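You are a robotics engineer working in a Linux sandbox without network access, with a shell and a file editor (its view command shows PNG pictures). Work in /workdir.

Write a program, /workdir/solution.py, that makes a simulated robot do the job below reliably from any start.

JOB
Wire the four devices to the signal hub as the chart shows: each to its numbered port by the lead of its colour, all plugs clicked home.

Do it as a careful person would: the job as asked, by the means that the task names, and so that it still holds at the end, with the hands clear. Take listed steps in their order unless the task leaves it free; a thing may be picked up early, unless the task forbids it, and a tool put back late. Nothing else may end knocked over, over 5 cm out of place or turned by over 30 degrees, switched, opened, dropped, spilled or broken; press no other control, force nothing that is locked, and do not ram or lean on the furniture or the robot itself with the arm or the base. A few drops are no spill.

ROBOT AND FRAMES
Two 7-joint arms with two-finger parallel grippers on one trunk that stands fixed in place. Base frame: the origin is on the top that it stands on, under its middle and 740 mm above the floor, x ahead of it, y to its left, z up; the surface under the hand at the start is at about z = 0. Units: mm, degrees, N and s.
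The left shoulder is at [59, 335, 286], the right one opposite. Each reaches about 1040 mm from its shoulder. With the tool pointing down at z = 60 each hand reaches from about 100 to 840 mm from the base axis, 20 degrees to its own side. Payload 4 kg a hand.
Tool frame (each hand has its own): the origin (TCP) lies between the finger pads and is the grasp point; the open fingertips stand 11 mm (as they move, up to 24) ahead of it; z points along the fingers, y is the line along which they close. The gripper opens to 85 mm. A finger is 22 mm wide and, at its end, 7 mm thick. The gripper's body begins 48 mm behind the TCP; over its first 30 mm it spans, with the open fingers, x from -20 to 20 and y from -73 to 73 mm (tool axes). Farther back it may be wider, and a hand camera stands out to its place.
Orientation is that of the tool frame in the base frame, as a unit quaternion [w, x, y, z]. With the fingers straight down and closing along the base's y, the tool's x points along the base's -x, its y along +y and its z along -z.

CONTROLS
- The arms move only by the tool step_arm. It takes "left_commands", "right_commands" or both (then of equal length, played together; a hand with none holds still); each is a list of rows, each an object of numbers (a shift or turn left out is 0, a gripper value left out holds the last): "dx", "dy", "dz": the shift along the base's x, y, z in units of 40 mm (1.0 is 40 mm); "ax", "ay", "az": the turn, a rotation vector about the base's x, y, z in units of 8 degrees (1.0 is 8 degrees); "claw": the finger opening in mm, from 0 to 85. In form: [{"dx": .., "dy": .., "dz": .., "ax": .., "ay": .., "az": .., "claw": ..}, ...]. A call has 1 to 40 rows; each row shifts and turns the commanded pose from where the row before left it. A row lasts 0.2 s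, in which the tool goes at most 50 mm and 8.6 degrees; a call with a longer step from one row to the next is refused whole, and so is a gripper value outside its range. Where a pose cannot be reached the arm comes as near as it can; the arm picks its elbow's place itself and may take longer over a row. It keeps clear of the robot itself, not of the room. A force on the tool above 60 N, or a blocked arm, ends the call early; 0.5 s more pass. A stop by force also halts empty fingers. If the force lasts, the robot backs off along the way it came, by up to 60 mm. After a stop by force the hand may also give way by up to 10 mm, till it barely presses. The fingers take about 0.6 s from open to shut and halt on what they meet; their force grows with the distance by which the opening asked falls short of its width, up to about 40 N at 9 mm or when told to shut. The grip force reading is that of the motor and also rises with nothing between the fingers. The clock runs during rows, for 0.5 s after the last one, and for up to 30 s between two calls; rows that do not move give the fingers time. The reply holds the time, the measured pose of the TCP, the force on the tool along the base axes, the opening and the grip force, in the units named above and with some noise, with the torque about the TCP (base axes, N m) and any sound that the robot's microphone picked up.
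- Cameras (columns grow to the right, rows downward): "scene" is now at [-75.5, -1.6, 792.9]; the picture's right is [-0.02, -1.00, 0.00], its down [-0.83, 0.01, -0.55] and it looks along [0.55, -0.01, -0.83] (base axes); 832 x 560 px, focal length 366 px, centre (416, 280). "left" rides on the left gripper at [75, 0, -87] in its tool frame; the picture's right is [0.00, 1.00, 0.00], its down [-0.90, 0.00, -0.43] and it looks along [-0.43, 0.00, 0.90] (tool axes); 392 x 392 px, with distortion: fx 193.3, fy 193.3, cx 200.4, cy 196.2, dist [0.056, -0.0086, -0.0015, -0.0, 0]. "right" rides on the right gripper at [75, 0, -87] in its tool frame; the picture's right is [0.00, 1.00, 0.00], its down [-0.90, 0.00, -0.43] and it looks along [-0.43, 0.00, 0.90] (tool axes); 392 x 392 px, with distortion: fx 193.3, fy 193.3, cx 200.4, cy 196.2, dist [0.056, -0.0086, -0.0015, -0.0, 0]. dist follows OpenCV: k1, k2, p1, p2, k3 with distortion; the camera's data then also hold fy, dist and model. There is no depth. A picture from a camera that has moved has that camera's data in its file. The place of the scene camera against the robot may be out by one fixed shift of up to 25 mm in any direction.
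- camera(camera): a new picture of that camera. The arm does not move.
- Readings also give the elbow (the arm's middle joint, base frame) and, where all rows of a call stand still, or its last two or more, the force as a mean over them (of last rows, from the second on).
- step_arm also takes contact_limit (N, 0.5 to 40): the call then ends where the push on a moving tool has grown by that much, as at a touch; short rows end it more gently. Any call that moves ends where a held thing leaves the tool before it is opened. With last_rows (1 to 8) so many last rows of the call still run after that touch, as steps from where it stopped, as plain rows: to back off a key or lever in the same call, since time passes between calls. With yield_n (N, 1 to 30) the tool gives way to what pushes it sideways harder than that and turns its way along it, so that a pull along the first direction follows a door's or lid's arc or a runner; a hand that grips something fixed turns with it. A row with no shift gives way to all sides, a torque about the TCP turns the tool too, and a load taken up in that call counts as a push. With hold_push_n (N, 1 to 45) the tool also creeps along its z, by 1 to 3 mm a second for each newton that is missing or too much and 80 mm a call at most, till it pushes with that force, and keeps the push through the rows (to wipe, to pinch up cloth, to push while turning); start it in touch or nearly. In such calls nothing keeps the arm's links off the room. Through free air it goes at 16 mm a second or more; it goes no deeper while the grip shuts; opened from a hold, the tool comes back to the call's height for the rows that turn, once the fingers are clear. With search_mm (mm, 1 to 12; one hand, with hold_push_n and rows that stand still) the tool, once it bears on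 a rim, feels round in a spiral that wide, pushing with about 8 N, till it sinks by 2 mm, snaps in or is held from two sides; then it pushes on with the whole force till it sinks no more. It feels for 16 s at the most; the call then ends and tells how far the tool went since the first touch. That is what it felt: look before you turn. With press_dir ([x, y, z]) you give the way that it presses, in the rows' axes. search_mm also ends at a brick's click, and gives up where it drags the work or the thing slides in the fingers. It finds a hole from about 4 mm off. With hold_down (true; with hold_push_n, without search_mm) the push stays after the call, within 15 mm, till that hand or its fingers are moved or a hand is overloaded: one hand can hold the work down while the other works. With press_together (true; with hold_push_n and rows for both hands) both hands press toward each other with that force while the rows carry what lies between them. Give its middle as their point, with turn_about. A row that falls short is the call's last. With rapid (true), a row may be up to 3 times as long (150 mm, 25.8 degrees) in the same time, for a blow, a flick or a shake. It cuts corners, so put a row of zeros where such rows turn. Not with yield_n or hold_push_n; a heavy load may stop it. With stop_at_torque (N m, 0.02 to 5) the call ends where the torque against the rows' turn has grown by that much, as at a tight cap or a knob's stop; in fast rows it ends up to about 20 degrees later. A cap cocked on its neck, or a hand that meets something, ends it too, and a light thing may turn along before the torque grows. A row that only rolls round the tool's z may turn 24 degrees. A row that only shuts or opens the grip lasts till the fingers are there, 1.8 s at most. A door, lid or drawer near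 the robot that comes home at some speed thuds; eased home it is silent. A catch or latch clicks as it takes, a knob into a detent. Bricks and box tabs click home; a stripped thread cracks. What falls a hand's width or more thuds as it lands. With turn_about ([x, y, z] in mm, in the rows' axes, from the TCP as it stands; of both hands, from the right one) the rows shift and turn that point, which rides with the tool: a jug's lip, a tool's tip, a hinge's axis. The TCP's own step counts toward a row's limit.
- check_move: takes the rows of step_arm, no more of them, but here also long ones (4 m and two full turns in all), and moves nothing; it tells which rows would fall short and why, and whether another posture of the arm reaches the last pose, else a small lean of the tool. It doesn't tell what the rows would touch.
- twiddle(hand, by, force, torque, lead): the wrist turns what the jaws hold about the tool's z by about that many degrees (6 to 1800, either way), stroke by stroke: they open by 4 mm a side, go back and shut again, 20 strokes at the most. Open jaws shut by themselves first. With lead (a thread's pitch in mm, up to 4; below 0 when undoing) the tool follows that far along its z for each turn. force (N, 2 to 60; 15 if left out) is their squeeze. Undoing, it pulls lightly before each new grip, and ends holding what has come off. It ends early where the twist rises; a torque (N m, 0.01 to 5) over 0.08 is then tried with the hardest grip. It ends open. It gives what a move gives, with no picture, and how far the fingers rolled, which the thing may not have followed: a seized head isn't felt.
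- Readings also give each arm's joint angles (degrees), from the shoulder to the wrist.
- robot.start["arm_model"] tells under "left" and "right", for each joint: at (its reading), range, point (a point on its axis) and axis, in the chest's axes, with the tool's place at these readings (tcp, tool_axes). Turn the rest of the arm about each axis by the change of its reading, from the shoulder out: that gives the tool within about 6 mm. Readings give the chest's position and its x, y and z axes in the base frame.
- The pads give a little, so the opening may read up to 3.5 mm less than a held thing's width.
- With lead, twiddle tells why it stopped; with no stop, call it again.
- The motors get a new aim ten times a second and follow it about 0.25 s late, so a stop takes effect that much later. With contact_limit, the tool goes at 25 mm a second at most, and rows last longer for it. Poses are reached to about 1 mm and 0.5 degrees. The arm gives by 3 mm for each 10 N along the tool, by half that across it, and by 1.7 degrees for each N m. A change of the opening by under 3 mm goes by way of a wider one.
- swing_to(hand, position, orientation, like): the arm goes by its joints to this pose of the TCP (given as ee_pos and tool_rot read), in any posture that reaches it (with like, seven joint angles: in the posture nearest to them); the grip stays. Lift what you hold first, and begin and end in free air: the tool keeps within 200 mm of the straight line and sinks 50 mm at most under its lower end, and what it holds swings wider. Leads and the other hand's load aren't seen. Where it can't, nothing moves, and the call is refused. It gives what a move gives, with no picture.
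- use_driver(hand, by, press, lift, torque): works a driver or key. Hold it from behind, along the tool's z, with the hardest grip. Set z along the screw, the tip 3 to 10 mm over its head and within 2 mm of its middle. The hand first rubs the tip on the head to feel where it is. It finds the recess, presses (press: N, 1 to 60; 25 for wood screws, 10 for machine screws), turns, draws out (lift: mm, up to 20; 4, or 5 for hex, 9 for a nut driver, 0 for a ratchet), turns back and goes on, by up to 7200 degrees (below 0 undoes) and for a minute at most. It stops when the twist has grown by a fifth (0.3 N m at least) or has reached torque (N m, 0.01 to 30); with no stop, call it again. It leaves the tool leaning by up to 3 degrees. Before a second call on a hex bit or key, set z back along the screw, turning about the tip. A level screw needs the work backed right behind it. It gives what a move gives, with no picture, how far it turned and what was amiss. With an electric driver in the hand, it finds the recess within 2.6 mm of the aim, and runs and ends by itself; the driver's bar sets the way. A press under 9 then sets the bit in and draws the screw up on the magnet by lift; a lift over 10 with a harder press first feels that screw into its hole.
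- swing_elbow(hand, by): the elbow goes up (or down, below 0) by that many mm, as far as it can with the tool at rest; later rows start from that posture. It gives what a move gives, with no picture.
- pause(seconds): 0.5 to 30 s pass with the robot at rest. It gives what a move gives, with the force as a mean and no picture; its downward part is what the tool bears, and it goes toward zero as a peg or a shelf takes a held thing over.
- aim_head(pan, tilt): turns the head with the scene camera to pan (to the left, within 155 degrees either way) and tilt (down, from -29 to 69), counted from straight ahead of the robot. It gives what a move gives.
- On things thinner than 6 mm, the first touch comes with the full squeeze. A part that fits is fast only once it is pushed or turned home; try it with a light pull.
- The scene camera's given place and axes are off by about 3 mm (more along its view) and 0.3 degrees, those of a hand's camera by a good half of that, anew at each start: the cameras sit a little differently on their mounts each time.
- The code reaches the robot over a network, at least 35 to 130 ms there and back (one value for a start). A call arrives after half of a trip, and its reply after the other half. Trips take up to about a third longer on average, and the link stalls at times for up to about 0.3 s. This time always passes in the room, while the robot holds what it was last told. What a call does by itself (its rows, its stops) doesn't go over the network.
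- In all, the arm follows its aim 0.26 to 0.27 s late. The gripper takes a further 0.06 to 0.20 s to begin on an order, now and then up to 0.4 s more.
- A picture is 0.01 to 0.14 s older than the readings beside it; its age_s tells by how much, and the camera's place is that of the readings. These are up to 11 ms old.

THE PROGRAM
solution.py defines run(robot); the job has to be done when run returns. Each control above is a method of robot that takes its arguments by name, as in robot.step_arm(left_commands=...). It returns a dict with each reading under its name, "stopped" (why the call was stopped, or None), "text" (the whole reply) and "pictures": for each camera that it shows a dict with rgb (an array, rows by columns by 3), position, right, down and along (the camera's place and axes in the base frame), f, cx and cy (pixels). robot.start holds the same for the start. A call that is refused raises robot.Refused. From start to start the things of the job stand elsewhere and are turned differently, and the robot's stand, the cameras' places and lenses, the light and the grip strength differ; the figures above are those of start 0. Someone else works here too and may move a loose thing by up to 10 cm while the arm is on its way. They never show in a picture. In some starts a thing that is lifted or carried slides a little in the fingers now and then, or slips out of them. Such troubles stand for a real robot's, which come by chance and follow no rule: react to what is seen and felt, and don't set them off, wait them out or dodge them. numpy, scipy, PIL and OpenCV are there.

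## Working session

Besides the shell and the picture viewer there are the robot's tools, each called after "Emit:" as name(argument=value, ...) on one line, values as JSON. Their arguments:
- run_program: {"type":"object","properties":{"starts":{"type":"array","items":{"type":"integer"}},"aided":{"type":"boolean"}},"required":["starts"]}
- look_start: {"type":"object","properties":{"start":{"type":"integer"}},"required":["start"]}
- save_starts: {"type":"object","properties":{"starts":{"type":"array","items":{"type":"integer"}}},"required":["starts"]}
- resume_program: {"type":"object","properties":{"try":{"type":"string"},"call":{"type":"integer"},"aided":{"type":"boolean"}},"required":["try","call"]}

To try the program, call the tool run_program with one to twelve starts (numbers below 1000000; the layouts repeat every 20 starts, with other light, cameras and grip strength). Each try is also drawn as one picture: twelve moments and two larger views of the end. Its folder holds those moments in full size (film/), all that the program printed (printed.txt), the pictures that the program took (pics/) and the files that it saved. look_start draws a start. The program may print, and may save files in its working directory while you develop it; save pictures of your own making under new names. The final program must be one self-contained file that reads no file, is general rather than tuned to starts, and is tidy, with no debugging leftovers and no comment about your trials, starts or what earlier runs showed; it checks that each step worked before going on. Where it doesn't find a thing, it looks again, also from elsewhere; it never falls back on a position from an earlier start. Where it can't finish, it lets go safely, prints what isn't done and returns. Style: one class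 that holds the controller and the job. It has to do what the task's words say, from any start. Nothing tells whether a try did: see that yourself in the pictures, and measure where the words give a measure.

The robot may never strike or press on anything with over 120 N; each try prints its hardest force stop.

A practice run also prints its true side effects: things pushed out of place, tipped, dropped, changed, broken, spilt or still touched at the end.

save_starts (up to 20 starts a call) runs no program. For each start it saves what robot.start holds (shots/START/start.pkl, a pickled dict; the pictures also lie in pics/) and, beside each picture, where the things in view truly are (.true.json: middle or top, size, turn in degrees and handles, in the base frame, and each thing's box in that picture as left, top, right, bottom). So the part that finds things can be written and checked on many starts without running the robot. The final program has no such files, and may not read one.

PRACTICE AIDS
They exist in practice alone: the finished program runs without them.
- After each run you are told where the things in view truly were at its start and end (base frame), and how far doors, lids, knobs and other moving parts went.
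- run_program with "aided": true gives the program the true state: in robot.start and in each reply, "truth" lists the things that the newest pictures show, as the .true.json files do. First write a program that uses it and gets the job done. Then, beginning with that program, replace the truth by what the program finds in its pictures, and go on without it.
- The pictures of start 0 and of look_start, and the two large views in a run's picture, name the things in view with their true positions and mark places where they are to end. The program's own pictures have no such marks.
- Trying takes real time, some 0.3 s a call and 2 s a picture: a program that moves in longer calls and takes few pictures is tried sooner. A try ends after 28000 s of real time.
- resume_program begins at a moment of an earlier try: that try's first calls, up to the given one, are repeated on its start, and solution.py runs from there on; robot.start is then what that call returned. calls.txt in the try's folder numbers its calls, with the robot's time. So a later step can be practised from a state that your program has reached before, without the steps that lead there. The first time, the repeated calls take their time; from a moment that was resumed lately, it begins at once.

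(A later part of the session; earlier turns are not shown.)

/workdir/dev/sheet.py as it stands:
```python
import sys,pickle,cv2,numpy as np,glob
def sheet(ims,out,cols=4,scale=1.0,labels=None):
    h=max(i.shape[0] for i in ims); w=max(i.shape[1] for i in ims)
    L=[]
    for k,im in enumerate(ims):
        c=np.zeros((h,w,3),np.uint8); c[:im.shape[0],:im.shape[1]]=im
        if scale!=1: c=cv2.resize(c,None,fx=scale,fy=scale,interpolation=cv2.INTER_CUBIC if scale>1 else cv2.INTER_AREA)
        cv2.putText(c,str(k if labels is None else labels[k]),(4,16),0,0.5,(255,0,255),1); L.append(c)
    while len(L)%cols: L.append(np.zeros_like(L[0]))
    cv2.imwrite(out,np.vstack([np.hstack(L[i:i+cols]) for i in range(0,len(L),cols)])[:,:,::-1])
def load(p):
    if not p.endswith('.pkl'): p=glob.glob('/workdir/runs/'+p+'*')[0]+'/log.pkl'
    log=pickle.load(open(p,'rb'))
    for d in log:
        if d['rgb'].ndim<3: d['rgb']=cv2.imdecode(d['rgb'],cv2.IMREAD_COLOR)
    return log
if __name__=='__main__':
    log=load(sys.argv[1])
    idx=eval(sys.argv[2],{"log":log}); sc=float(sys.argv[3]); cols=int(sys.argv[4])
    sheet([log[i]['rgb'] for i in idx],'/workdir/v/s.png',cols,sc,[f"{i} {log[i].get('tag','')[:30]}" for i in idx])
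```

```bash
                d['read'] = {k: v for k, v in s.last.items() if k not in ('pictures', 'truth', 'text', 'arm_model')}
                j=s.job
                if j is not None: d['job']=pickle.loads(pickle.dumps({k:v for k,v in j.__dict__.items() if k in('origin','yaw','mount','sockets','seated','wiring','hand','widths')}))
                dbg(f'  [pic {len(s.log)}] #{s.n} {who}', r.get('heard') or '')
                s.log.append(d)
            elif name != 'check_move':
                s.last = r
                h = kw.get('hand') or ('left' if 'left_commands' in kw else 'right')
                p=np.array(r[h+'_ee_pos']); j=s.job
                if j is not None and j.origin is not None: p=j.local(p)
                dbg(f"  #{s.n} t{r['time']:.0f} {name[:5]} {h[0]} {who[:36]} p{np.round(p).astype(int).tolist()} q{np.round(r[h+'_joint angles']).astype(int).tolist()} F{r[h+'_contact_force']} g{r[h+'_finger_gap']}", r.get('heard') or '', (r['stopped'] or '')[:110].replace('the force on the tool changed by as much as was asked; the commanded pose now','CONTACT'))
            return r
        return call
    def save(s):
        dbg('real',round(time.time()-s.t0),'cpu',round(time.process_time()-s.c0))
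        for d in s.log: d['rgb'] = cv2.imencode('.png', d['rgb'])[1]
        pickle.dump(s.log, open('log.pkl', 'wb'))
np.set_printoptions(precision=1,suppress=True,linewidth=200)
def vs_truth(pl,T):
    c=[t for t in T or [] if t['name']==pl.colour+' plug']
    if not c: return None
    t=min(c,key=lambda t:np.linalg.norm(pl.p+7.5*pl.axis-t['centre']))
    e=pl.p+7.5*pl.axis-t['centre']; s=np.cross(UP,pl.axis)
    return np.array([e@pl.axis,e@s,e[2],(bearing(pl.axis)-t.get('yaw',0))%180-90,90-t.get('tilt',0)])
def held_truth(j,held):
    return vs_truth(j.in_base(held,j.measured()),j.robot.truth)
E
cat > dev/t2.py <<'E'
def run(robot):
    r=Logged(robot); j=HubWiring(r); r.job=j
    try:
        for h in HANDS:
            j.hand=h; j.park()
        j.spot_row(); j.find_hub()
        j.look_from([j.view_pose(j.bench(-200,0,120),j.yaw,l,340,13) for l in (30,20)])
        j.survey(); dbg(j.local(np.array(j.sockets)).T,j.widths,j.mount)
        o=4+np.argsort([j.local(s)[1] for s in j.sockets[4:]])
        j.wiring=dict(yellow=(int(o[1]),0),blue=(int(o[2]),1),green=(int(o[0]),2),red=(int(o[3]),3))
        j.wire()
        for u in (-240,0,240): j.look_from([j.view_pose(j.bench(22,u,45),j.yaw+t,0,300,15) for t in (0,30,-30)])
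        j.park(); print(len(j.seated),len(j.misses))
    except Exception: dbg(traceback.format_exc()); print(traceback.format_exc()[-400:])
    finally: r.save()
E
cat > dev/build.sh <<'E'
#!/bin/bash
cd /workdir; cat dev/p[0-9]_*.py > dev/core_dbg.py; grep -v -E '^\s*(for p in plugs: )?dbg\(' dev/core_dbg.py > dev/core.py
cat dev/core_dbg.py dev/harness.py dev/$1 > solution.py; python3 -m py_compile solution.py dev/core.py
E
dev/build.sh t2.py
cat > dev/offline.py <<'E'
import sys,time; sys.path.insert(0,'/workdir/dev')
import core_dbg as C
from core_dbg import *
from sheet import *
np.set_printoptions(precision=1,suppress=True,linewidth=200)
C.dbg=print
def vs_truth(pl,T):
    c=[t for t in T or [] if t['name']==pl.colour+' plug']
    if not c: return None
    t=min(c,key=lambda t:np.linalg.norm(pl.p+7.5*pl.axis-t['centre']))
    e=pl.p+7.5*pl.axis-t['centre']; s=np.cross(UP,pl.axis)
    return np.array([e@pl.axis,e@s,e[2],(bearing(pl.axis)-t.get('yaw',0))%180-90,90-t.get('tilt',0)])
C.vs_truth=vs_truth
class R: start=None
def job_at(log,i):
    j=HubWiring(R); j.__dict__.update(log[i]['job']); j.state=log[i]['read']
    if not j.widths: j.widths=[(0,98),(-300,30),(-180,35),(180,30),(295,29)]
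    return j
def pic_at(j,log,i,**k): return j.analyse(j.corrected(log[i],j.mount[log[i]['hand']]),**k)
E
python3 - <<'E'
import sys; sys.path.insert(0,'/workdir/dev')
from offline import *
log=load('006')
j=job_at(log,11); pics=[pic_at(j,log,i) for i in (11,20)]
t=time.time(); plugs=j.loose_plugs(pics); print(time.time()-t)
for p in plugs: print(p.colour,j.local(p.p),round(p.match,2),vs_truth(p,log[11]['truth']+log[20]['truth']))
t=time.time(); print(j.next_pick(plugs,pics)); print(time.time()-t)
for i in (13,16,19,22,25,28,31,34,43):
    j=job_at(log,i); d=log[i]; j.picture=lambda: j.corrected(d,j.mount[d['hand']])
    pose=j.measured()
    t=min([t for t in d['truth'] if t['name'].endswith('plug')],key=lambda t:np.linalg.norm(t['centre']-pose.p))
    ax=pointing(j.yaw+180,-(90-t['tilt'])); true=j.in_tool(Plug(t['name'].split()[0],np.array(t['centre'])-7.5*ax,ax),pose)
    out=[]
    for da,dp in ((0,0),(3,0),(-3,0),(0,6),(0,-6)):
        h=true._replace(p=true.p*[1,0,1]+da*true.axis,axis=pointing(180,pitch_of(true.axis)+dp))
        s=j.fit_held(h); out.append(f"{(s.p+34*s.axis-true.p-34*true.axis)@np.array([true.axis,np.cross([0,1,0],true.axis)]).T} {pitch_of(s.axis)-pitch_of(true.axis):.1f} m{s.match:.2f}")
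    print(i,' | '.join(out))
E
```

```text
1.6199162006378174
yellow [137.7  -6.9   8. ] 0.88 [-0.4  0.1  0.  -0.1  0. ]
yellow [100.2 -25.6   8. ] 0.87 [-1.3  0.   0.   0.5  0. ]
blue [190.5  87.5   8. ] 0.89 [ 1.1 -1.   0.   0.2  0. ]
blue [150.3  82.2   8. ] 0.87 [ 1.6 -0.3  0.   1.   0. ]
green [  78.5 -179.1    8. ] 0.85 [ 0.1 -0.4  0.   2.   0. ]
green [  43.2 -156.2    8. ] 0.82 [-0.2 -0.4  0.   0.5  0. ]
red [ 95.9 153.2   8. ] 0.9 [ 0.7 -0.6  0.  -1.   0. ]
red [ 64.4 156.6  21. ] 0.72 [ -4.7   5.8  10.9 -12.2   0. ]
   option green [  43. -156.    8.] 5 None 0.0 None
   option red [ 64. 157.  21.] 6 None 1.0 2.6
   option green [  79. -179.    8.] 5 None 3.0 3.3
   option red [ 96. 153.   8.] 6 None 3.2 3.9
Pick(cost=np.float64(3.53877072714202), hand='left', pose=Pose(p=array([468.3, 160.3,  34.7]), yaw=68.79398115456823, lean=20, roll=7), opening=25, plug=Plug(colour='red', p=array([464.9, 156.2,  21. ]), axis=array([-0.3, -0.9, -0.3]), match=np.float64(0.7195819004348389)), goal=Plug(colour='red', p=array([422.7, 294.4,  45. ]), axis=array([-1., -0., -0.]), match=0.0), socket=np.int64(6))
0.38859987258911133
13 [ 2.5 -1.3] -4.0 m0.74 | [4.1 1.9] 0.7 m0.75 | [ 2.2 -3.4] -8.3 m0.74 | [3.8 1.9] 0.7 m0.77 | [ 1.9 -3.5] -7.9 m0.72
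16 [ 3.4 -0.2] -2.6 m0.78 | [4.1 1.9] 0.7 m0.79 | [ 3.2 -1.7] -6.1 m0.76 | [3.9 2.2] 1.4 m0.80 | [ 2.1 -2.8] -6.4 m0.75
19 [ 2.9 -0.5] -2.7 m0.88 | [4.2 1.7] -0.0 m0.91 | [ 2.6 -2.4] -6.8 m0.85 | [3.3 1.4] 0.4 m0.90 | [ 2.2 -3. ] -7.2 m0.86
22 [ 2.3 -0.6] -4.3 m0.85 | [3.9 2.9] 0.1 m0.88 | [ 2.  -2.9] -8.8 m0.83 | [2.8 1.9] -0.3 m0.87 | [ 1.7 -3.4] -9.2 m0.84
25 [6.1 3.1] 1.4 m0.87 | [5.6 2.7] 1.3 m0.88 | [4.8 0. ] -3.1 m0.83 | [5.9 4. ] 3.1 m0.88 | [5.8 0.3] -3.4 m0.84
28 [ 2.5 -1.5] -4.3 m0.88 | [4.4 1.6] -0.5 m0.91 | [ 1.6 -4.4] -9.7 m0.86 | [3.7 1.6] 0.2 m0.90 | [ 2.3 -3.6] -8.6 m0.86
31 [ 3.6 -0.2] -2.8 m0.88 | [3.9 1.2] -0.2 m0.90 | [ 2.6 -3.2] -7.9 m0.85 | [4.6 1.9] -0.0 m0.89 | [ 3.5 -2.1] -6.6 m0.86
34 [2.7 0.1] -2.2 m0.85 | [4.1 3.1] 2.4 m0.87 | [ 2.3 -2.6] -7.9 m0.83 | [3.5 3.4] 3.3 m0.86 | [ 2.5 -1.8] -6.1 m0.84
43 [4.4 0.6] -5.4 m0.78 | [5.7 2.1] -2.5 m0.80 | [ 1.1 -2.3] -8.5 m0.76 | [6.6 3.1] -1.9 m0.77 | [ 2.6 -1.9] -9.1 m0.77
```

Emit:
run_program(starts=[16,0,9], aided=true)

```text
start 16: the program ran to its end; ended at 970 s after 603 calls; force stops 0; side effects: none; picture: runs/007_start16/film.png
truly, at the start (base frame, mm): yellow lead middle [571.0, -124.0, 3.0]; yellow plug middle [497.0, -18.0, 8.0], turned -154.0 degrees; yellow plug middle [535.0, 0.0, 8.0], turned -154.0 degrees; green lead middle [429.0, -280.0, 3.0]; green plug middle [448.0, -150.0, 8.0], turned -34.0 degrees; green plug middle [483.0, -173.0, 8.0], turned -34.0 degrees; blue lead middle [559.0, 205.0, 3.0]; blue plug middle [551.0, 76.0, 8.0], turned -2.0 degrees; blue plug middle [593.0, 81.0, 8.0], turned 8.0 degrees; red lead middle [494.0, 274.0, 3.0]; red plug middle [456.0, 150.0, 8.0], turned 171.0 degrees; red plug middle [496.0, 146.0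, 8.0], turned -7.0 degrees; wiring chart middle [188.0, 18.0, 133.0], turned 95.0 degrees
truly, at the end (base frame, mm): yellow lead middle [573.0, -123.0, 3.0]; yellow plug middle [498.0, -17.0, 8.0], turned -148.0 degrees; yellow plug middle [535.0, 0.0, 8.0], turned -154.0 degrees; green lead middle [534.0, -303.0, 13.0]; green plug middle [452.0, -198.0, 8.0], turned -151.0 degrees; green plug middle [416.0, -300.0, 45.0], turned -85.0 degrees; blue lead middle [564.0, 219.0, 13.0]; blue plug middle [419.0, 180.0, 46.0], turned -79.0 degrees; blue plug middle [594.0, 80.0, 8.0], turned 172.0 degrees; red lead middle [542.0, 335.0, 13.0]; red plug middle [415.0, 295.0, 45.0], turned -87.0 degrees; red plug middle [499.0, 215.0, 8.0], turned 150.0 degrees
3 1

start 0: the program ran to its end; ended at 437 s after 270 calls; force stops 0; side effects: none; picture: runs/007_start0/film.png
truly, at the start (base frame, mm): yellow lead middle [624.0, -31.0, 3.0]; yellow plug middle [496.0, -15.0, 8.0], turned -107.0 degrees; yellow plug middle [508.0, 25.0, 8.0], turned -107.0 degrees; green lead middle [672.0, -103.0, 3.0]; green plug middle [543.0, -103.0, 8.0], turned 81.0 degrees; green plug middle [549.0, -62.0, 8.0], turned 81.0 degrees; blue lead middle [393.0, 236.0, 3.0]; blue plug middle [464.0, 128.0, 8.0], turned 43.0 degrees; blue plug middle [495.0, 157.0, 8.0], turned 42.0 degrees; red lead middle [334.0, 130.0, 3.0]; red plug middle [391.0, 14.0, 8.0], turned -144.0 degrees; red plug middle [425.0, 38.0, 8.0], turned 35.0 degrees; wiring chart middle [257.0, -221.0, 133.0], turned 128.0 degrees
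truly, at the end (base frame, mm): yellow lead middle [610.0, -59.0, 23.0]; yellow plug middle [565.0, -185.0, 46.0], turned 154.0 degrees; yellow plug middle [483.0, -108.0, 46.0], turned 148.0 degrees; green lead middle [599.0, -94.0, 32.0]; green plug middle [647.0, -272.0, 45.0], turned -7.0 degrees; green plug middle [421.0, -42.0, 46.0], turned 158.0 degrees; blue lead middle [460.0, 77.0, 23.0]; blue plug middle [307.0, 67.0, 45.0], turned 135.0 degrees; blue plug middle [450.0, -76.0, 45.0], turned 140.0 degrees; red lead middle [372.0, 135.0, 29.0]; red plug middle [387.0, -12.0, 46.0], turned 127.0 degrees; red plug middle [226.0, 148.0, 45.0], turned 135.0 degrees
8 0

start 9: the program ran to its end; ended at 442 s after 260 calls; force stops 0; side effects: none; picture: runs/007_start9/film.png
truly, at the start (base frame, mm): yellow lead middle [485.0, -197.0, 3.0]; yellow plug middle [465.0, -69.0, 8.0], turned -180.0 degrees; yellow plug middle [507.0, -69.0, 8.0], turned 180.0 degrees; green lead middle [448.0, -304.0, 4.0]; green plug middle [446.0, -172.0, 8.0], turned -9.0 degrees; green plug middle [496.0, -184.0, 8.0], turned -15.0 degrees; blue lead middle [645.0, 118.0, 0.0]; blue plug middle [568.0, 14.0, 8.0], turned 152.0 degrees; blue plug middle [605.0, -5.0, 8.0], turned 152.0 degrees; red lead middle [533.0, 26.0, 3.0]; red plug middle [548.0, -79.0, 8.0], turned 165.0 degrees; red plug middle [588.0, -90.0, 8.0], turned -15.0 degrees; wiring chart middle [168.0, -20.0, 133.0], turned 89.0 degrees
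truly, at the end (base frame, mm): yellow lead middle [537.0, -224.0, 24.0]; yellow plug middle [415.0, -280.0, 45.0], turned -89.0 degrees; yellow plug middle [415.0, -167.0, 45.0], turned 83.0 degrees; green lead middle [485.0, -238.0, 38.0]; green plug middle [415.0, -78.0, 45.0], turned 84.0 degrees; green plug middle [415.0, -399.0, 45.0], turned 70.0 degrees; blue lead middle [531.0, -19.0, 21.0]; blue plug middle [415.0, 80.0, 45.0], turned 93.0 degrees; blue plug middle [419.0, -122.0, 45.0], turned 91.0 degrees; red lead middle [507.0, 87.0, 30.0]; red plug middle [419.0, -32.0, 45.0], turned 115.0 degrees
8 2
```

```bash
cd /workdir && for s in 16 0 9; do echo "== $s"; grep -E "^(PICK|MISS|refit|held|touch|end depth|arrival|real|search)" runs/007_start$s/dbg.txt | cut -c1-170 | head -62; done
```

```text
== 16
PICK red [ 57. 157.   8.] to 4 [ 22. 295.  45.] 2.5 left 20 7 32
refit 0.92 [-0.9  0.9  0. ] [ 0.3 -0.2  0.  -0.4  0. ]
arrival 2.2
held [-6.3  0.  26.2] 19.9 seen [-9.6  0.6 29.3] 17.3 0.77 truth [-0.6 -1.   0.6 -0.7  0. ]
touch depth 7.7
end depth 12.3 ['snap']
PICK blue [150.  83.   8.] to 5 [ 22. 180.  45.] 4.0 left 20 0 32
refit 0.92 [0.2 0.1 0. ] [ 1.  -0.4  0.   0.1  0. ]
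arrival 1.9
held [ 1.2 -0.  19.8] 20.0 seen [-0.3  0.2 21.4] 18.0 0.88 truth [ 0.8  0.4  0.1 11.9 -1. ]
touch depth 8.3
end depth 8.9 []
PICK green [  77. -179.    8.] to 7 [  21. -300.   45.] 6.7 right 14 -7 32
refit 0.91 [0.7 1.4 0. ] [1.1 0.9 0.  1.8 0. ]
arrival 1.9
held [ 6.4  0.  20.5] 13.7 seen [ 4.1  0.3 22.7] 7.4 0.84 truth [  1.2   0.1  -0.8 -15.5  -1. ]
touch depth 3.1
search time: 170.5
end depth 11.5 ['snap']
PICK green [  59. -213.    8.] to None [  95. -245.    8.] 1.2 right 20 -7 32
refit 0.9 [-0.4  1.4  0. ] [1.6 0.6 0.  0.5 0. ]
arrival 1.4
PICK green [  63. -200.    8.] to None [  95. -245.    8.] 0.0 right 20 0 32
refit 0.9 [-1.   1.9  0. ] [1.8 0.  0.  0.4 0. ]
arrival 1.8
PICK green [  52. -202.    8.] to None [  95. -245.    8.] 0.0 right 20 0 32
refit 0.9 [-0.7  1.5  0. ] [1.5 0.5 0.  0.6 0. ]
arrival 1.4
PICK green [  49. -200.    8.] to None [  95. -245.    8.] 0.0 right 20 0 32
refit 0.91 [-0.9  1.7  0. ] [ 1.1 -0.2  0.   5.1  1. ]
arrival 0.9
PICK green [  46. -208.    8.] to None [  95. -245.    8.] 0.5 right 20 0 32
MISS
PICK green [  46. -208.    8.] to None [  95. -245.    8.] 4.5 right 20 0 32
refit 0.9 [-0.7  1.7  0. ] [1.1 0.6 0.  0.4 0. ]
arrival 1.5
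PICK green [  54. -199.    8.] to None [  95. -245.    8.] 4.0 right 20 0 32
refit 0.91 [-1.   1.3  0. ] [1.2 0.6 0.  1.1 0. ]
arrival 1.7
PICK green [  61. -199.    8.] to None [  95. -245.    8.] 0.0 right 20 0 32
refit 0.91 [-0.7  2.   0. ] [1.2 0.1 0.  1.2 0. ]
arrival 2.4
PICK green [  54. -203.    8.] to None [  95. -245.    8.] 4.0 right 20 0 32
refit 0.9 [-0.8  1.6  0. ] [ 1.3 -0.4  0.   1.   0. ]
arrival 2.0
PICK green [  58. -194.    8.] to None [  95. -245.    8.] 0.0 right 20 0 32
refit 0.9 [-1.   0.8  0. ] [1.1 0.2 0.  1.3 0. ]
arrival 3.2
PICK green [ 127. -110.    8.] to None [  95. -245.    8.] 2.3 right 20 7 25
refit 0.9 [-0.5  1.7  0. ] [1.3 0.  0.  6.  0. ]
arrival 1.1
PICK green [  60. -196.    8.] to None [  95. -245.    8.] 0.0 right 20 0 32
refit 0.91 [-1.1  1.9  0. ] [ 1.8 -0.3  0.   1.7  0. ]
arrival 1.3
PICK green [  61. -194.    8.] to None [  95. -245.    8.] 0.0 right 20 0 32
refit 0.91 [-0.8  1.4  0. ] [1.1 0.  0.  0.6 0. ]
arrival 1.0
PICK green [  56. -202.    8.] to None [  95. -245.    8.] 4.0 right 20 0 32
refit 0.9 [-0.7  1.5  0. ] [1.5 0.1 0.  1.6 0. ]
arrival 1.8
PICK green [  63. -192.    8.] to None [  95. -245.    8.] 0.0 right 20 0 32
refit 0.91 [-0.8  1.3  0. ] [ 1.5 -0.1  0.   1.5  0. ]
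== 0
PICK green [  64. -113.    8.] to 6 [  22. -300.   45.] 2.4 right 14 0 32
refit 0.92 [-0.8  1.1  0. ] [ 1.1 -0.3  0.  -0.4  0. ]
arrival 2.0
held [-1.6  0.  19.7] 14.1 seen [-3.1 -0.2 21.3] 12.3 0.77 truth [  1.1   0.2   0.1 -11.1   0. ]
touch depth 7.7
end depth 12.8 ['snap']
PICK green [ 110. -107.    8.] to None [  70. -245.    8.] 0.8 right 14 0 32
refit 0.92 [-0.8  0.8  0. ] [ 0.8 -0.3  0.  -0.3  0. ]
arrival 2.3
PICK red [79. 82.  8.] to 5 [ 22. 295.  45.] 3.2 right 20 0 32
refit 0.93 [-0.6  0.7  0. ] [0.2 0.6 0.  0.1 0. ]
arrival 1.0
held [ 0.4  0.  20. ] 19.8 seen [-1.7 -0.6 22.6] 17.8 0.72 truth [  0.1   0.3   0.3 -17.7   0. ]
touch depth 7.7
end depth 13.0 ['snap']
PICK red [ 86. 211.   8.] to None [125. 240.   8.] 1.5 right 14 0 32
refit 0.93 [-0.6 -0.1  0. ] [-0.  -0.5  0.  -0.2  0. ]
arrival 0.8
PICK red [115. 220.   8.] to None [ 95. 240.   8.] 0.6 right 14 0 32
refit 0.93 [-0.5  0.4  0. ] [-0.2  0.3  0.   0.7  0. ]
arrival 1.4
PICK blue [169. 119.   8.] to 4 [ 22. 180.  44.] 4.0 right 20 0 32
refit 0.93 [0.1 0.3 0. ] [ 0.5  0.4  0.  -0.1  0. ]
arrival 1.0
held [-0.2  0.  21.4] 19.7 seen [-2.3 -0.3 23.5] 17.5 0.84 truth [ 0.5  0.2 -0.1  1.8  0. ]
touch depth 7.8
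end depth 12.6 ['snap']
PICK yellow [ 94. -19.   8.] to 7 [  22. -180.   45.] 4.3 right 20 0 32
refit 0.91 [-1.5  0.9  0. ] [ 0.6 -0.5  0.   0.3  0. ]
arrival 0.9
held [-0.2 -0.  20.3] 19.6 seen [-3.  -0.9 22.9] 16.5 0.76 truth [ 0.7  0.7 -0.7  1.8  0. ]
touch depth 7.3
end depth 8.5 []
PICK yellow [133.  -2.   8.] to 0 [ 22. -68.  45.] 0.6 right 14 0 32
refit 0.91 [-0.9  1.2  0. ] [ 0.5 -0.6  0.  -0.2  0. ]
arrival 0.8
held [ 0.5 -0.  19.3] 14.0 seen [-1.4 -0.1 21.9] 11.7 0.86 truth [ 0.8 -0.1 -0.2 -1.   0. ]
touch depth 2.3
search time: 313.3
end depth 12.5 ['snap']
PICK green [  46. -237.    8.] to 2 [22. 23. 45.] 0.9 right 14 0 32
refit 0.92 [-0.6  0.6  0. ] [ 0.6 -0.1  0.   0.6  0. ]
arrival 1.8
held [-1.4 -0.  20.8] 14.1 seen [-4.6 -0.4 24.1] 12.2 0.73 truth [ 0.2 -0.1  0.4 -6.3  0. ]
touch depth 7.4
end depth 9.0 []
PICK blue [213. 112.   8.] to 1 [ 22. -23.  45.] 1.2 right 20 -7 32
refit 0.92 [ 0.7 -0.   0. ] [0.9 0.4 0.  1.1 0. ]
arrival 1.4
held [ 0.8 -0.  24. ] 20.0 seen [-0.6 -0.5 25.7] 18.5 0.86 truth [ 0.6  0.3  0.8 -1.7  0. ]
touch depth 7.9
end depth 12.8 ['snap']
PICK red [ 77. 223.   8.] to 3 [22. 68. 45.] 0.0 right 20 0 32
refit 0.93 [-0.6  0.4  0. ] [-0.3 -0.2  0.  -0.3  0. ]
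arrival 0.9
held [-0.5 -0.  20.4] 20.1 seen [-3.1 -0.4 23.3] 18.7 0.79 truth [-0.6 -0.1  0.4  1.5  0. ]
touch depth 1.5
search time: 415.8
end depth 11.9 ['snap']
real 489 cpu 19
== 9
PICK red [149.  28.   8.] to 4 [ 22. 295.  45.] 0.9 left 20 0 32
MISS
PICK red [188.  17.   8.] to 4 [ 22. 295.  45.] 3.2 left 20 0 32
refit 0.93 [-0.3  0.1  0. ] [ 0.6 -0.8  0.   0.3  0. ]
arrival 1.3
held [ 1.2  0.  20.4] 19.9 seen [ 0.6  0.3 22.7] 22.2 0.72 truth [ 0.6 -0.3  0.8 -0.2  0. ]
touch depth 9.4
end depth 13.2 ['snap']
PICK blue [172. 122.   8.] to 5 [ 22. 180.  45.] 4.0 left 20 0 32
refit 0.92 [-0.4 -0.3  0. ] [ 0.7 -0.4  0.   0.1  0. ]
arrival 1.1
held [ 0.6  0.  21.5] 19.8 seen [ 0.1  0.5 22.9] 19.2 0.85 truth [  1.   -0.   -0.2 -21.8  -6. ]
touch depth 2.4
search time: 149.7
end depth 14.3 ['snap']
PICK yellow [64. 21.  8.] to 6 [  22. -180.   45.] 6.5 right 20 -7 32
refit 0.9 [-0.5  2.9  0. ] [0.2 0.4 0.  0.3 0. ]
arrival 1.9
held [-0.4  0.  21.7] 20.2 seen [-1.9  0.2 22.9] 18.0 0.76 truth [-0.2  0.1 -0.1  3.6  0. ]
touch depth 8.4
end depth 12.3 ['snap']
PICK blue [205.  82.   8.] to 1 [ 22. -22.  45.] 1.3 left 14 0 32
MISS
PICK blue [205.  82.   8.] to 1 [ 22. -22.  45.] 4.6 left 14 0 32
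refit 0.94 [-0.5 -0.4  0. ] [ 1.5 -0.8  0.  -0.2  0. ]
arrival 2.0
held [ 0.4  0.  19.5] 13.8 seen [-0.9  0.2 21. ] 12.6 0.85 truth [ 1.   0.5 -0.2 -2.5  0. ]
touch depth 8.1
end depth 9.6 []
PICK red [102. 284.   8.] to 3 [22. 67. 45.] 0.1 left 20 0 32
refit 0.92 [-0.7 -0.3  0. ] [ 0.9 -0.6  0.  -1.2  0. ]
arrival 0.2
held [-0.3  0.  20.4] 19.9 seen [-1.   0.2 21.5] 20.0 0.78 truth [  1.1   0.2   0.3 -10.7   0. ]
touch depth 8.5
end depth 9.8 []
PICK green [  95. -106.    8.] to 7 [  22. -300.   45.] 4.8 right 20 0 25
refit 0.91 [-0.2  0.1  0. ] [ 0.5  0.8  0.  -1.   0. ]
arrival 0.9
held [-3.7  0.  22.5] 20.3 seen [-6.6 -0.1 25.4] 21.8 0.79 truth [ 0.8 -0.   0.2  4.9  0. ]
touch depth 8.6
end depth 13.8 ['snap']
PICK green [  81. -210.    8.] to None [  70. -245.    8.] 3.0 right 20 7 25
refit 0.9 [-0.3  0.3  0. ] [ 0.1 -0.1  0.  -0.1  0. ]
arrival 1.7
PICK yellow [121. -99.   8.] to 0 [ 22. -67.  45.] 0.0 right 20 0 32
refit 0.9 [-0.8  0.1  0. ] [0.  0.6 0.  0.3 0. ]
arrival 1.0
held [-0.4  0.  20.9] 20.1 seen [-2.1  0.5 22.5] 18.7 0.84 truth [ 0.1 -0.  -0.2  4.1  0. ]
touch depth 8.3
end depth 12.4 ['snap']
PICK green [  54. -233.    8.] to 2 [22. 22. 45.] 0.2 right 20 0 32
refit 0.91 [-1.   0.8  0. ] [ 1.3 -0.2  0.   7.6  0. ]
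arrival 0.7
held [-0.1 -0.  21.2] 20.1 seen [-3.4  0.6 25.3] 12.5 0.65 truth [ 0.9  0.1  0.3 -2.8  0. ]
touch depth 8.9
end depth 13.3 ['snap']
real 478 cpu 23
```

```bash
cd /workdir && grep -B6 -A3 "end depth [89]\." runs/007_start*/dbg.txt | cut -d- -f2- | cut -c1-230 | head -44; echo; grep -B3 "^MISS" runs/007_start*/dbg.txt | cut -c18-300; grep -A22 "^search" runs/007_start0/dbg.txt | head -24 | cut -c1-300; python3 dev/sheet.py 007_start16 "[i for i,d in enumerate(log) if d['tag'].startswith('look_over')][0:16]" 0.9 4
```

```text
  [pic 35] #164 fit_held/plug_in/handle 
held [-0.2 -0.  20.3] 19.6 seen [-3.  -0.9 22.9] 16.5 0.76 truth [ 0.7  0.7 -0.7  1.8  0. ]
  #165 t276 step_ r plug_in/handle p[47, -180, 64] q[14, 62, -20, 57, 24, 84, 12] F[0.5, -0.2, -0.2] g15.8  
  #166 t278 step_ r plug_in/handle p[34, -180, 65] q[13, 60, -20, 60, 24, 82, 11] F[-1.8, 0.3, -1.3] g15.8  stopped in row 6 (right hand): CONTACT l
touch depth 7.3
  #167 t280 step_ r plug_in/handle p[32, -180, 67] q[12, 58, -20, 64, 24, 78, 11] F[12.3, 10.7, -5.4] g15.8  
runs/007_start0/dbg.txt:end depth 8.5 []
  #168 t281 step_ r holds_fast/plug_in/handle p[32, -180, 65] q[13, 60, -20, 61, 24, 82, 11] F[-0.5, -0.2, -1.2] g15.8  
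  #169 t282 step_ r grip/withdraw p[32, -180, 65] q[13, 60, -20, 61, 24, 82, 11] F[-0.8, 0.3, 0.0] g30.5  
  #170 t284 step_ r withdraw p[43, -181, 95] q[14, 59, -20, 56, 23, 86, 12] F[0.3, -1.4, 0.1] g30.5  
-
held [-1.4 -0.  20.8] 14.1 seen [-4.6 -0.4 24.1] 12.2 0.73 truth [ 0.2 -0.1  0.4 -6.3  0. ]
  #209 t342 step_ r plug_in/handle p[45, 22, 64] q[28, 52, -23, 79, 20, 68, -9] F[-0.3, 0.4, -0.5] g15.6  
  #210 t343 step_ r settle/plug_in/handle p[47, 23, 65] q[28, 52, -23, 78, 19, 68, -9] F[0.6, 0.5, 0.6] g15.6  
  #211 t345 step_ r plug_in/handle p[33, 22, 66] q[27, 50, -23, 82, 19, 66, -10] F[-2.1, 1.0, -0.9] g15.6  stopped in row 6 (right hand): CONTACT l
touch depth 7.4
  #212 t346 step_ r plug_in/handle p[31, 22, 67] q[26, 49, -23, 85, 20, 63, -10] F[8.6, 11.3, -4.7] g15.6  
runs/007_start0/dbg.txt:end depth 9.0 []
  #213 t348 step_ r holds_fast/plug_in/handle p[31, 22, 66] q[27, 50, -23, 82, 19, 66, -10] F[-2.4, 0.9, 1.5] g15.6  
  #214 t349 step_ r grip/withdraw p[31, 22, 66] q[27, 50, -23, 82, 19, 66, -10] F[0.2, 0.0, -0.3] g30.4  
  #215 t351 step_ r withdraw p[39, 22, 97] q[27, 48, -23, 79, 18, 70, -9] F[-0.6, -0.3, -0.3] g30.4  
-
held [ 1.2 -0.  19.8] 20.0 seen [-0.3  0.2 21.4] 18.0 0.88 truth [ 0.8  0.4  0.1 11.9 -1. ]
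  #69 t123 step_ l plug_in/handle p[44, 180, 64] q[-3, 51, -35, 91, 20, 65, -37] F[0.5, 0.5, 0.1] g16.1  
  #70 t124 step_ l settle/plug_in/handle p[46, 180, 64] q[-3, 51, -35, 90, 20, 65, -36] F[0.6, 1.1, 0.5] g16.1  
  #71 t126 step_ l plug_in/handle p[31, 180, 65] q[-4, 49, -35, 94, 19, 63, -37] F[-2.3, -0.9, -0.6] g16.1  stopped in row 6 (left hand): CONTACT li
touch depth 8.3
  #72 t128 step_ l plug_in/handle p[30, 180, 67] q[-4, 48, -35, 96, 20, 61, -38] F[13.1, -1.8, -2.9] g15.7  
runs/007_start16/dbg.txt:end depth 8.9 []
  #73 t130 step_ l holds_fast/plug_in/handle p[30, 180, 66] q[-3, 49, -35, 94, 19, 63, -37] F[-0.8, -3.0, 1.6] g15.7  
  #74 t131 step_ l grip/withdraw p[29, 182, 65] q[-4, 49, -35, 94, 19, 63, -37] F[-1.0, -0.4, 0.2] g30.0  
  #75 t133 step_ l withdraw p[39, 183, 93] q[-4, 47, -35, 91, 18, 68, -35] F[-0.5, 0.2, -0.4] g30.0  
-
held [ 0.4  0.  19.5] 13.8 seen [-0.9  0.2 21. ] 12.6 0.85 truth [ 1.   0.5 -0.2 -2.5  0. ]
  #133 t244 step_ l plug_in/handle p[44, -22, 64] q[35, 61, -23, 56, 10, 74, -52] F[1.1, -0.1, -0.5] g15.6  
  #134 t245 step_ l settle/plug_in/handle p[44, -23, 64] q[35, 62, -23, 56, 10, 75, -52] F[0.5, 0.3, 0.2] g15.6  
  #135 t247 step_ l plug_in/handle p[30, -22, 64] q[36, 60, -23, 60, 10, 71, -53] F[-0.7, -0.7, 0.3] g15.6  stopped in row 7 (left hand): CONTACT li
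touch depth 8.1
  #136 t248 step_ l plug_in/handle p[28, -22, 65] q[36, 59, -23, 62, 10, 70, -54] F[11.2, -6.1, -3.0] g15.6  
runs/007_start9/dbg.txt:end depth 9.6 []
  #137 t250 step_ l holds_fast/plug_in/handle p[29, -22, 64] q[36, 60, -23, 60, 10, 72, -53] F[1.5, -3.8, 0.0] g15.6  
  #138 t252 step_ l grip/withdraw p[29, -22, 64] q[36, 60, -23, 60, 10, 72, -53] F[0.9, 0.2, -0.5] g30.5  
  #139 t254 step_ l withdraw p[35, -22, 92] q[36, 58, -23, 58, 9, 76, -53] F[-0.1, 0.5, 0.0] g30.5  
-

dbg.txt-   option green [  46. -208.    8.] None -245.42532733065525 0.0 0.5
dbg.txt-PICK green [  46. -208.    8.] to None [  95. -245.    8.] 0.5 right 20 0 32
dbg.txt-  #179 t302 step_ r go/pick_up/handle p[144, 128, 245] q[42, 68, -8, 2, 5, 113, -43] F[-0.2, -0.5, 0.0] g46.4  
dbg.txt:MISS

bg.txt-  #33 t66 step_ r park/go/pick_up/handle p[140, 128, 396] q[36, 50, -1, 11, 1, 119, -37] F[-0.4, 0.0, 0.1] g85.2  
bg.txt-  #34 t70 swing r park/go/pick_up/handle p[-30, -449, 400] q[-33, 9, 3, 80, -1, 92, 1] F[0.5, -0.5, 0.2] g85.2  
bg.txt-  #35 t75 step_ l go/pick_up/handle p[147, 86, 398] q[35, 49, -2, 14, 1, 117, -108] F[0.2, -0.5, 0.4] g46.4  
bg.txt:MISS

bg.txt-  #112 t206 step_ r park/go/pick_up/handle p[136, 131, 399] q[37, 50, 0, 12, 0, 118, -37] F[0.5, -0.7, -0.2] g85.3  
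bg.txt-  #113 t210 swing r park/go/pick_up/handle p[-30, -449, 400] q[-33, 9, 3, 80, 0, 91, 1] F[0.3, -0.3, -0.2] g85.3  
bg.txt-  #114 t214 step_ l go/pick_up/handle p[187, 154, 400] q[27, 48, -5, 15, 4, 116, -104] F[0.1, -0.6, 0.7] g46.7  
bg.txt:MISS
search time: 313.3
left_ee_pos: [371.2, 547.8, 399.9]
left_tool_rot: [0.0, 0.953, 0.302, -0.001]
left_contact_force: [-0.1, 0.0, 0.8]
left_mean force: [0.06, 0.13, 0.0]
left_ft_torque: [0.0, -0.01, 0.01]
left_finger_gap: 85.1
left_finger_force: 0.1
left_joint angles: [-38.6, 9.2, -4.2, 79.4, 0.7, 91.6, -0.7]
left_elbow: [108.1, 376.7, 701.8]
right_ee_pos: [489.3, -101.0, 66.0]
right_tool_rot: [0.035, 0.921, 0.381, -0.077]
right_contact_force: [1.1, -0.1, 0.8]
right_mean force: [5.41, 5.36, -1.03]
right_ft_torque: [-0.02, 0.06, -0.05]
right_finger_gap: 15.4
right_finger_force: 39.8
right_joint angles:
end depth 12.5 ['snap']
  #190 t314 step_ r holds_fast/plug_in/handle p[24, -68, 66] q[17, 48, -23, 85, 22, 61, -2] F[-0.4, -0.4, 1.1] g15.4  stopped in row 3 (right hand): CONTACT l
  #191 t316 step_ r grip/withdraw p[24, -68, 66] q[17, 49, -23, 85, 22, 61, -2] F[-0.5, -0.9, 0.3] g30.7  
  #192 t318 step_ r withdraw p[30, -68, 96] q[17, 47, -24, 82, 21, 66, -1] F[0.4, 0.4, -0.7] g30.7  
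  #193 t319 step_ r withdraw p[36, -67, 169] q[17, 42, -25, 76, 19, 75, 1] F[0.2, 1.0, -0.4] g30.7  
--
```

View /workdir/v/s.png

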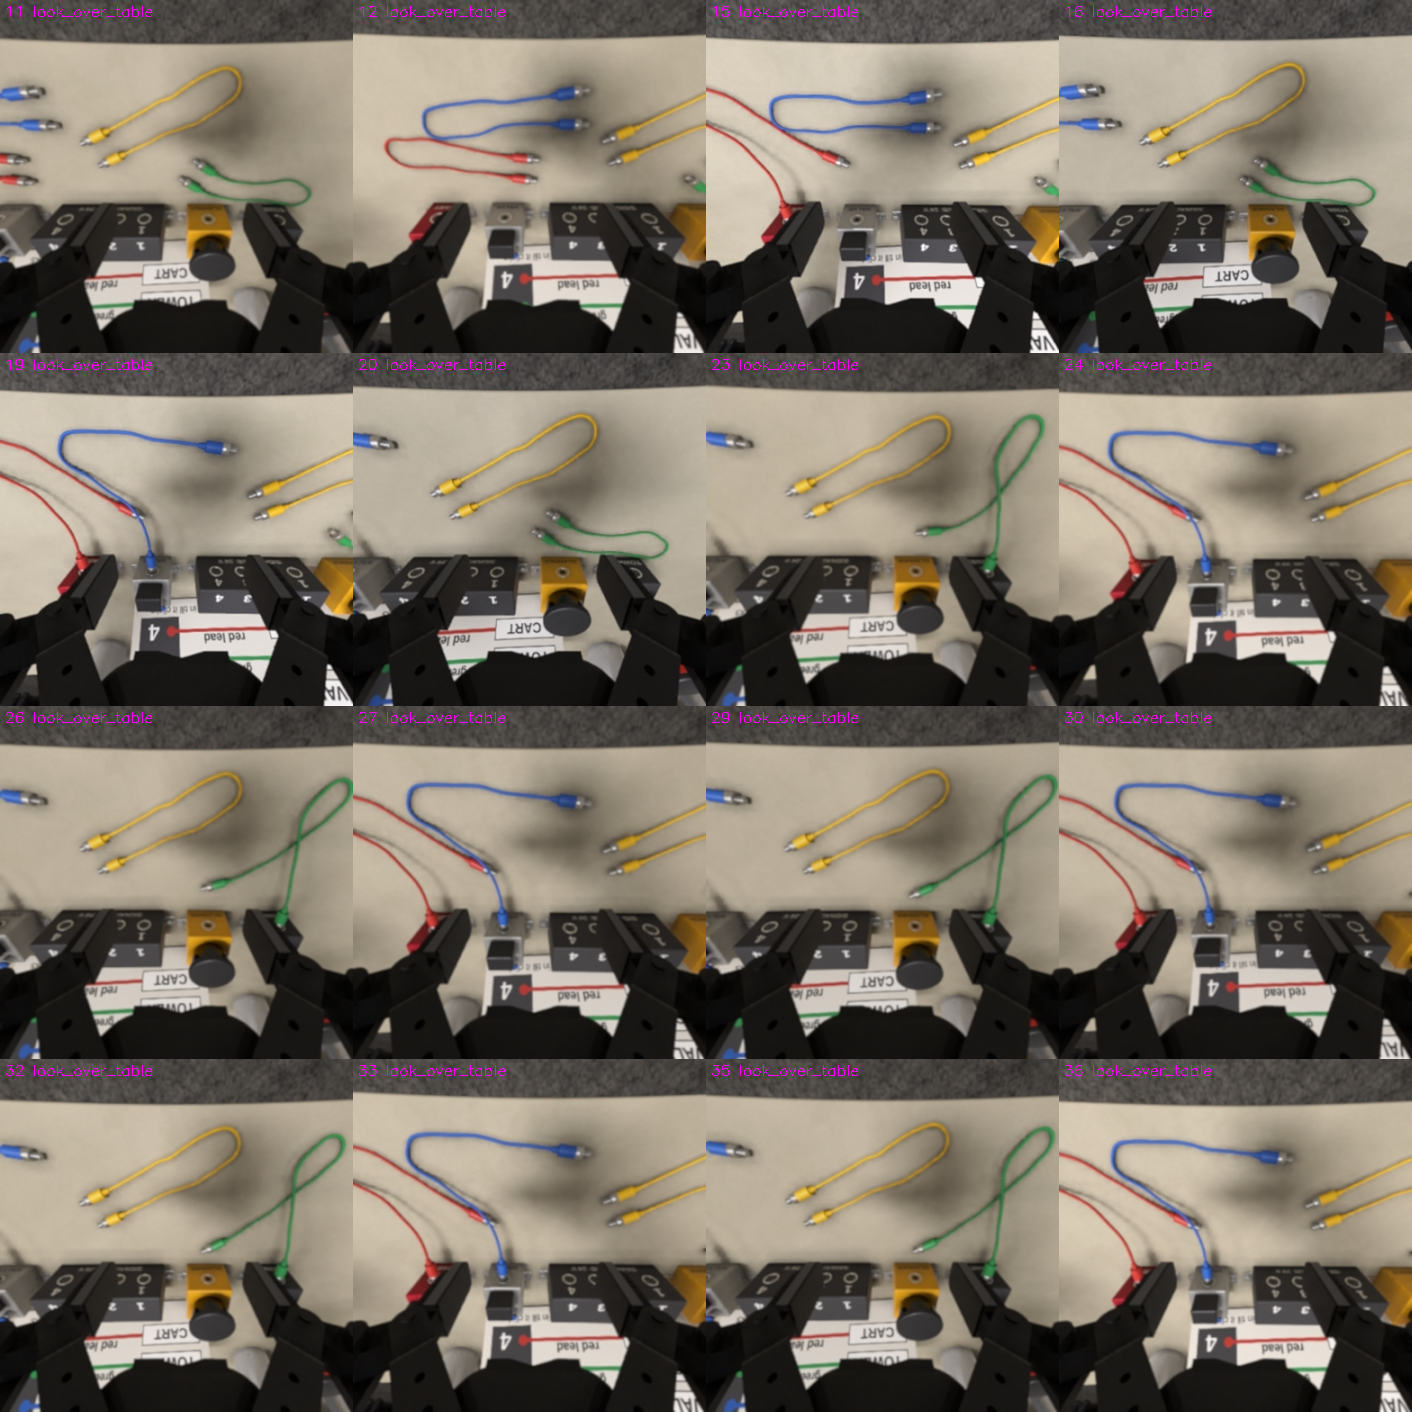

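```bash
cd /workdir && python3 - <<'E'
import sys; sys.path.insert(0,'dev')
from sheet import *
ims=[];lab=[]
for r in ('007_start0','007_start9'):
    log=load(r); idx=[i for i,d in enumerate(log) if d['tag'].startswith('look_over')]
    for i in idx[-2:]+list(range(len(log)-3,len(log))): ims.append(log[i]['rgb']); lab.append(f'{r[9:]}:{i}')
sheet(ims,'v/s.png',5,1.0,lab)
E
grep -E "^(  plug|PICK)" runs/007_start9/dbg.txt | cut -c1-110 | sed -n '9,70p'
```

```text
PICK red [149.  28.   8.] to 4 [ 22. 295.  45.] 0.9 left 20 0 32
  plug yellow [106.  22.   8.] 90 0 0.87 [-1.7  0.2  0.   0.3  0. ]
  plug yellow [64. 20.  8.] 91 0 0.72 [-3.1  0.2  0.   1.4  0. ]
  plug blue [207. 100.   8.] -118 0 0.88 [ 1.3  0.1  0.  -0.3  0. ]
  plug blue [170. 120.   8.] -118 0 0.88 [ 0.6  0.   0.  -0.2  0. ]
  plug green [ 44. -79.   8.] 83 0 0.87 [0.5 0.2 0.  1.5 0. ]
  plug green [ 93. -92.   8.] 76 0 0.87 [-0.2  0.7  0.   1.   0. ]
  plug red [188.  17.   8.] -105 0 0.9 [ 0.6 -0.5  0.   0.4  0. ]
  plug red [148.  27.   8.] -105 0 0.89 [ 1.  -0.6  0.   0.2  0. ]
PICK red [188.  17.   8.] to 4 [ 22. 295.  45.] 3.2 left 20 0 32
  plug yellow [106.  22.   8.] 90 0 0.86 [-1.  -0.   0.   0.4  0. ]
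  plug yellow [64. 20.  8.] 92 0 0.77 [-3.2  0.3  0.   1.8  0. ]
  plug blue [207. 100.   8.] -118 0 0.89 [1.2 0.4 0.  0.  0. ]
  plug blue [172. 122.   8.] -117 0 0.87 [ 0.3 -0.2  0.  -0.1  0. ]
  plug green [ 93. -92.   8.] 76 0 0.87 [-0.1  0.3  0.   0.7  0. ]
  plug green [ 44. -79.   8.] 83 0 0.87 [0.5 0.1 0.  1.7 0. ]
  plug red [102. 284.   8.] -123 0 0.9 [ 0.4 -0.   0.  -1.7  0. ]
PICK blue [172. 122.   8.] to 5 [ 22. 180.  45.] 4.0 left 20 0 32
  plug yellow [106.  22.   8.] 90 0 0.87 [-1.1 -0.2  0.   0.4  0. ]
  plug yellow [64. 21.  8.] 91 0 0.73 [-2.7  0.1  0.   1.5  0. ]
  plug blue [205.  82.   8.] -100 0 0.89 [ 1.1 -0.2  0.   0.3  0. ]
  plug green [ 44. -79.   8.] 83 0 0.87 [ 0.8 -0.1  0.   1.6  0. ]
  plug green [ 93. -91.   8.] 76 0 0.87 [0.2 0.4 0.  1.1 0. ]
  plug red [102. 284.   8.] -122 0 0.9 [ 0.3  0.   0.  -1.4  0. ]
PICK yellow [64. 21.  8.] to 6 [  22. -180.   45.] 6.5 right 20 -7 32
  plug yellow [116. -75.   8.] 98 0 0.82 [-0.1  0.8  0.   1.6  0. ]
  plug blue [205.  82.   8.] -99 0 0.9 [ 1.2 -0.1  0.   0.6  0. ]
  plug green [  95. -107.    8.] 85 0 0.87 [0.  0.4 0.  0.2 0. ]
  plug green [ 43. -81.   8.] 85 0 0.86 [0.5 0.2 0.  1.6 0. ]
  plug red [102. 284.   8.] -122 0 0.9 [ 0.3  0.3  0.  -0.6  0. ]
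PICK blue [205.  82.   8.] to 1 [ 22. -22.  45.] 1.3 left 14 0 32
  plug yellow [116. -75.   8.] 97 0 0.82 [0.1 0.9 0.  1.2 0. ]
  plug blue [205.  82.   8.] -100 0 0.89 [ 1.  -0.4  0.   0.2  0. ]
  plug green [ 43. -81.   8.] 85 0 0.88 [0.4 0.5 0.  1.6 0. ]
  plug green [  95. -106.    8.] 85 0 0.87 [0.4 0.7 0.  0.3 0. ]
  plug red [102. 284.   8.] -123 0 0.9 [ 0.3  0.   0.  -1.5  0. ]
PICK blue [205.  82.   8.] to 1 [ 22. -22.  45.] 4.6 left 14 0 32
  plug yellow [116. -75.   8.] 97 0 0.83 [-0.1  0.9  0.   0.9  0. ]
  plug green [  95. -107.    8.] 85 0 0.87 [-0.1  0.6  0.   0.2  0. ]
  plug green [ 43. -82.   8.] 85 0 0.87 [0.1 0.7 0.  1.7 0. ]
  plug red [102. 284.   8.] -122 0 0.9 [ 0.2 -0.2  0.  -1.4  0. ]
PICK red [102. 284.   8.] to 3 [22. 67. 45.] 0.1 left 20 0 32
  plug yellow [116. -75.   8.] 96 0 0.82 [0.1 0.7 0.  0.5 0. ]
  plug green [ 43. -81.   8.] 84 0 0.87 [0.4 0.5 0.  1.3 0. ]
  plug green [  95. -106.    8.] 85 0 0.85 [0.4 0.8 0.  0.2 0. ]
PICK green [  95. -106.    8.] to 7 [  22. -300.   45.] 4.8 right 20 0 25
  plug yellow [121. -99.   8.] 102 0 0.86 [-0.3  0.1  0.   1.2  0. ]
  plug green [  81. -210.    8.] 114 0 0.86 [-0.3  0.1  0.   2.3  0. ]
PICK green [  81. -210.    8.] to None [  70. -245.    8.] 3.0 right 20 7 25
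  plug yellow [121. -99.   8.] 103 0 0.85 [-0.2 -0.1  0.   1.5  0. ]
  plug green [  54. -233.    8.] 129 0 0.91 [ 0.1 -0.4  0.   9.4  0. ]
PICK yellow [121. -99.   8.] to 0 [ 22. -67.  45.] 0.0 right 20 0 32
  plug green [  54. -233.    8.] 129 0 0.9 [ 0.  -0.4  0.   8.8  0. ]
PICK green [  54. -233.    8.] to 2 [22. 22. 45.] 0.2 right 20 0 32
```

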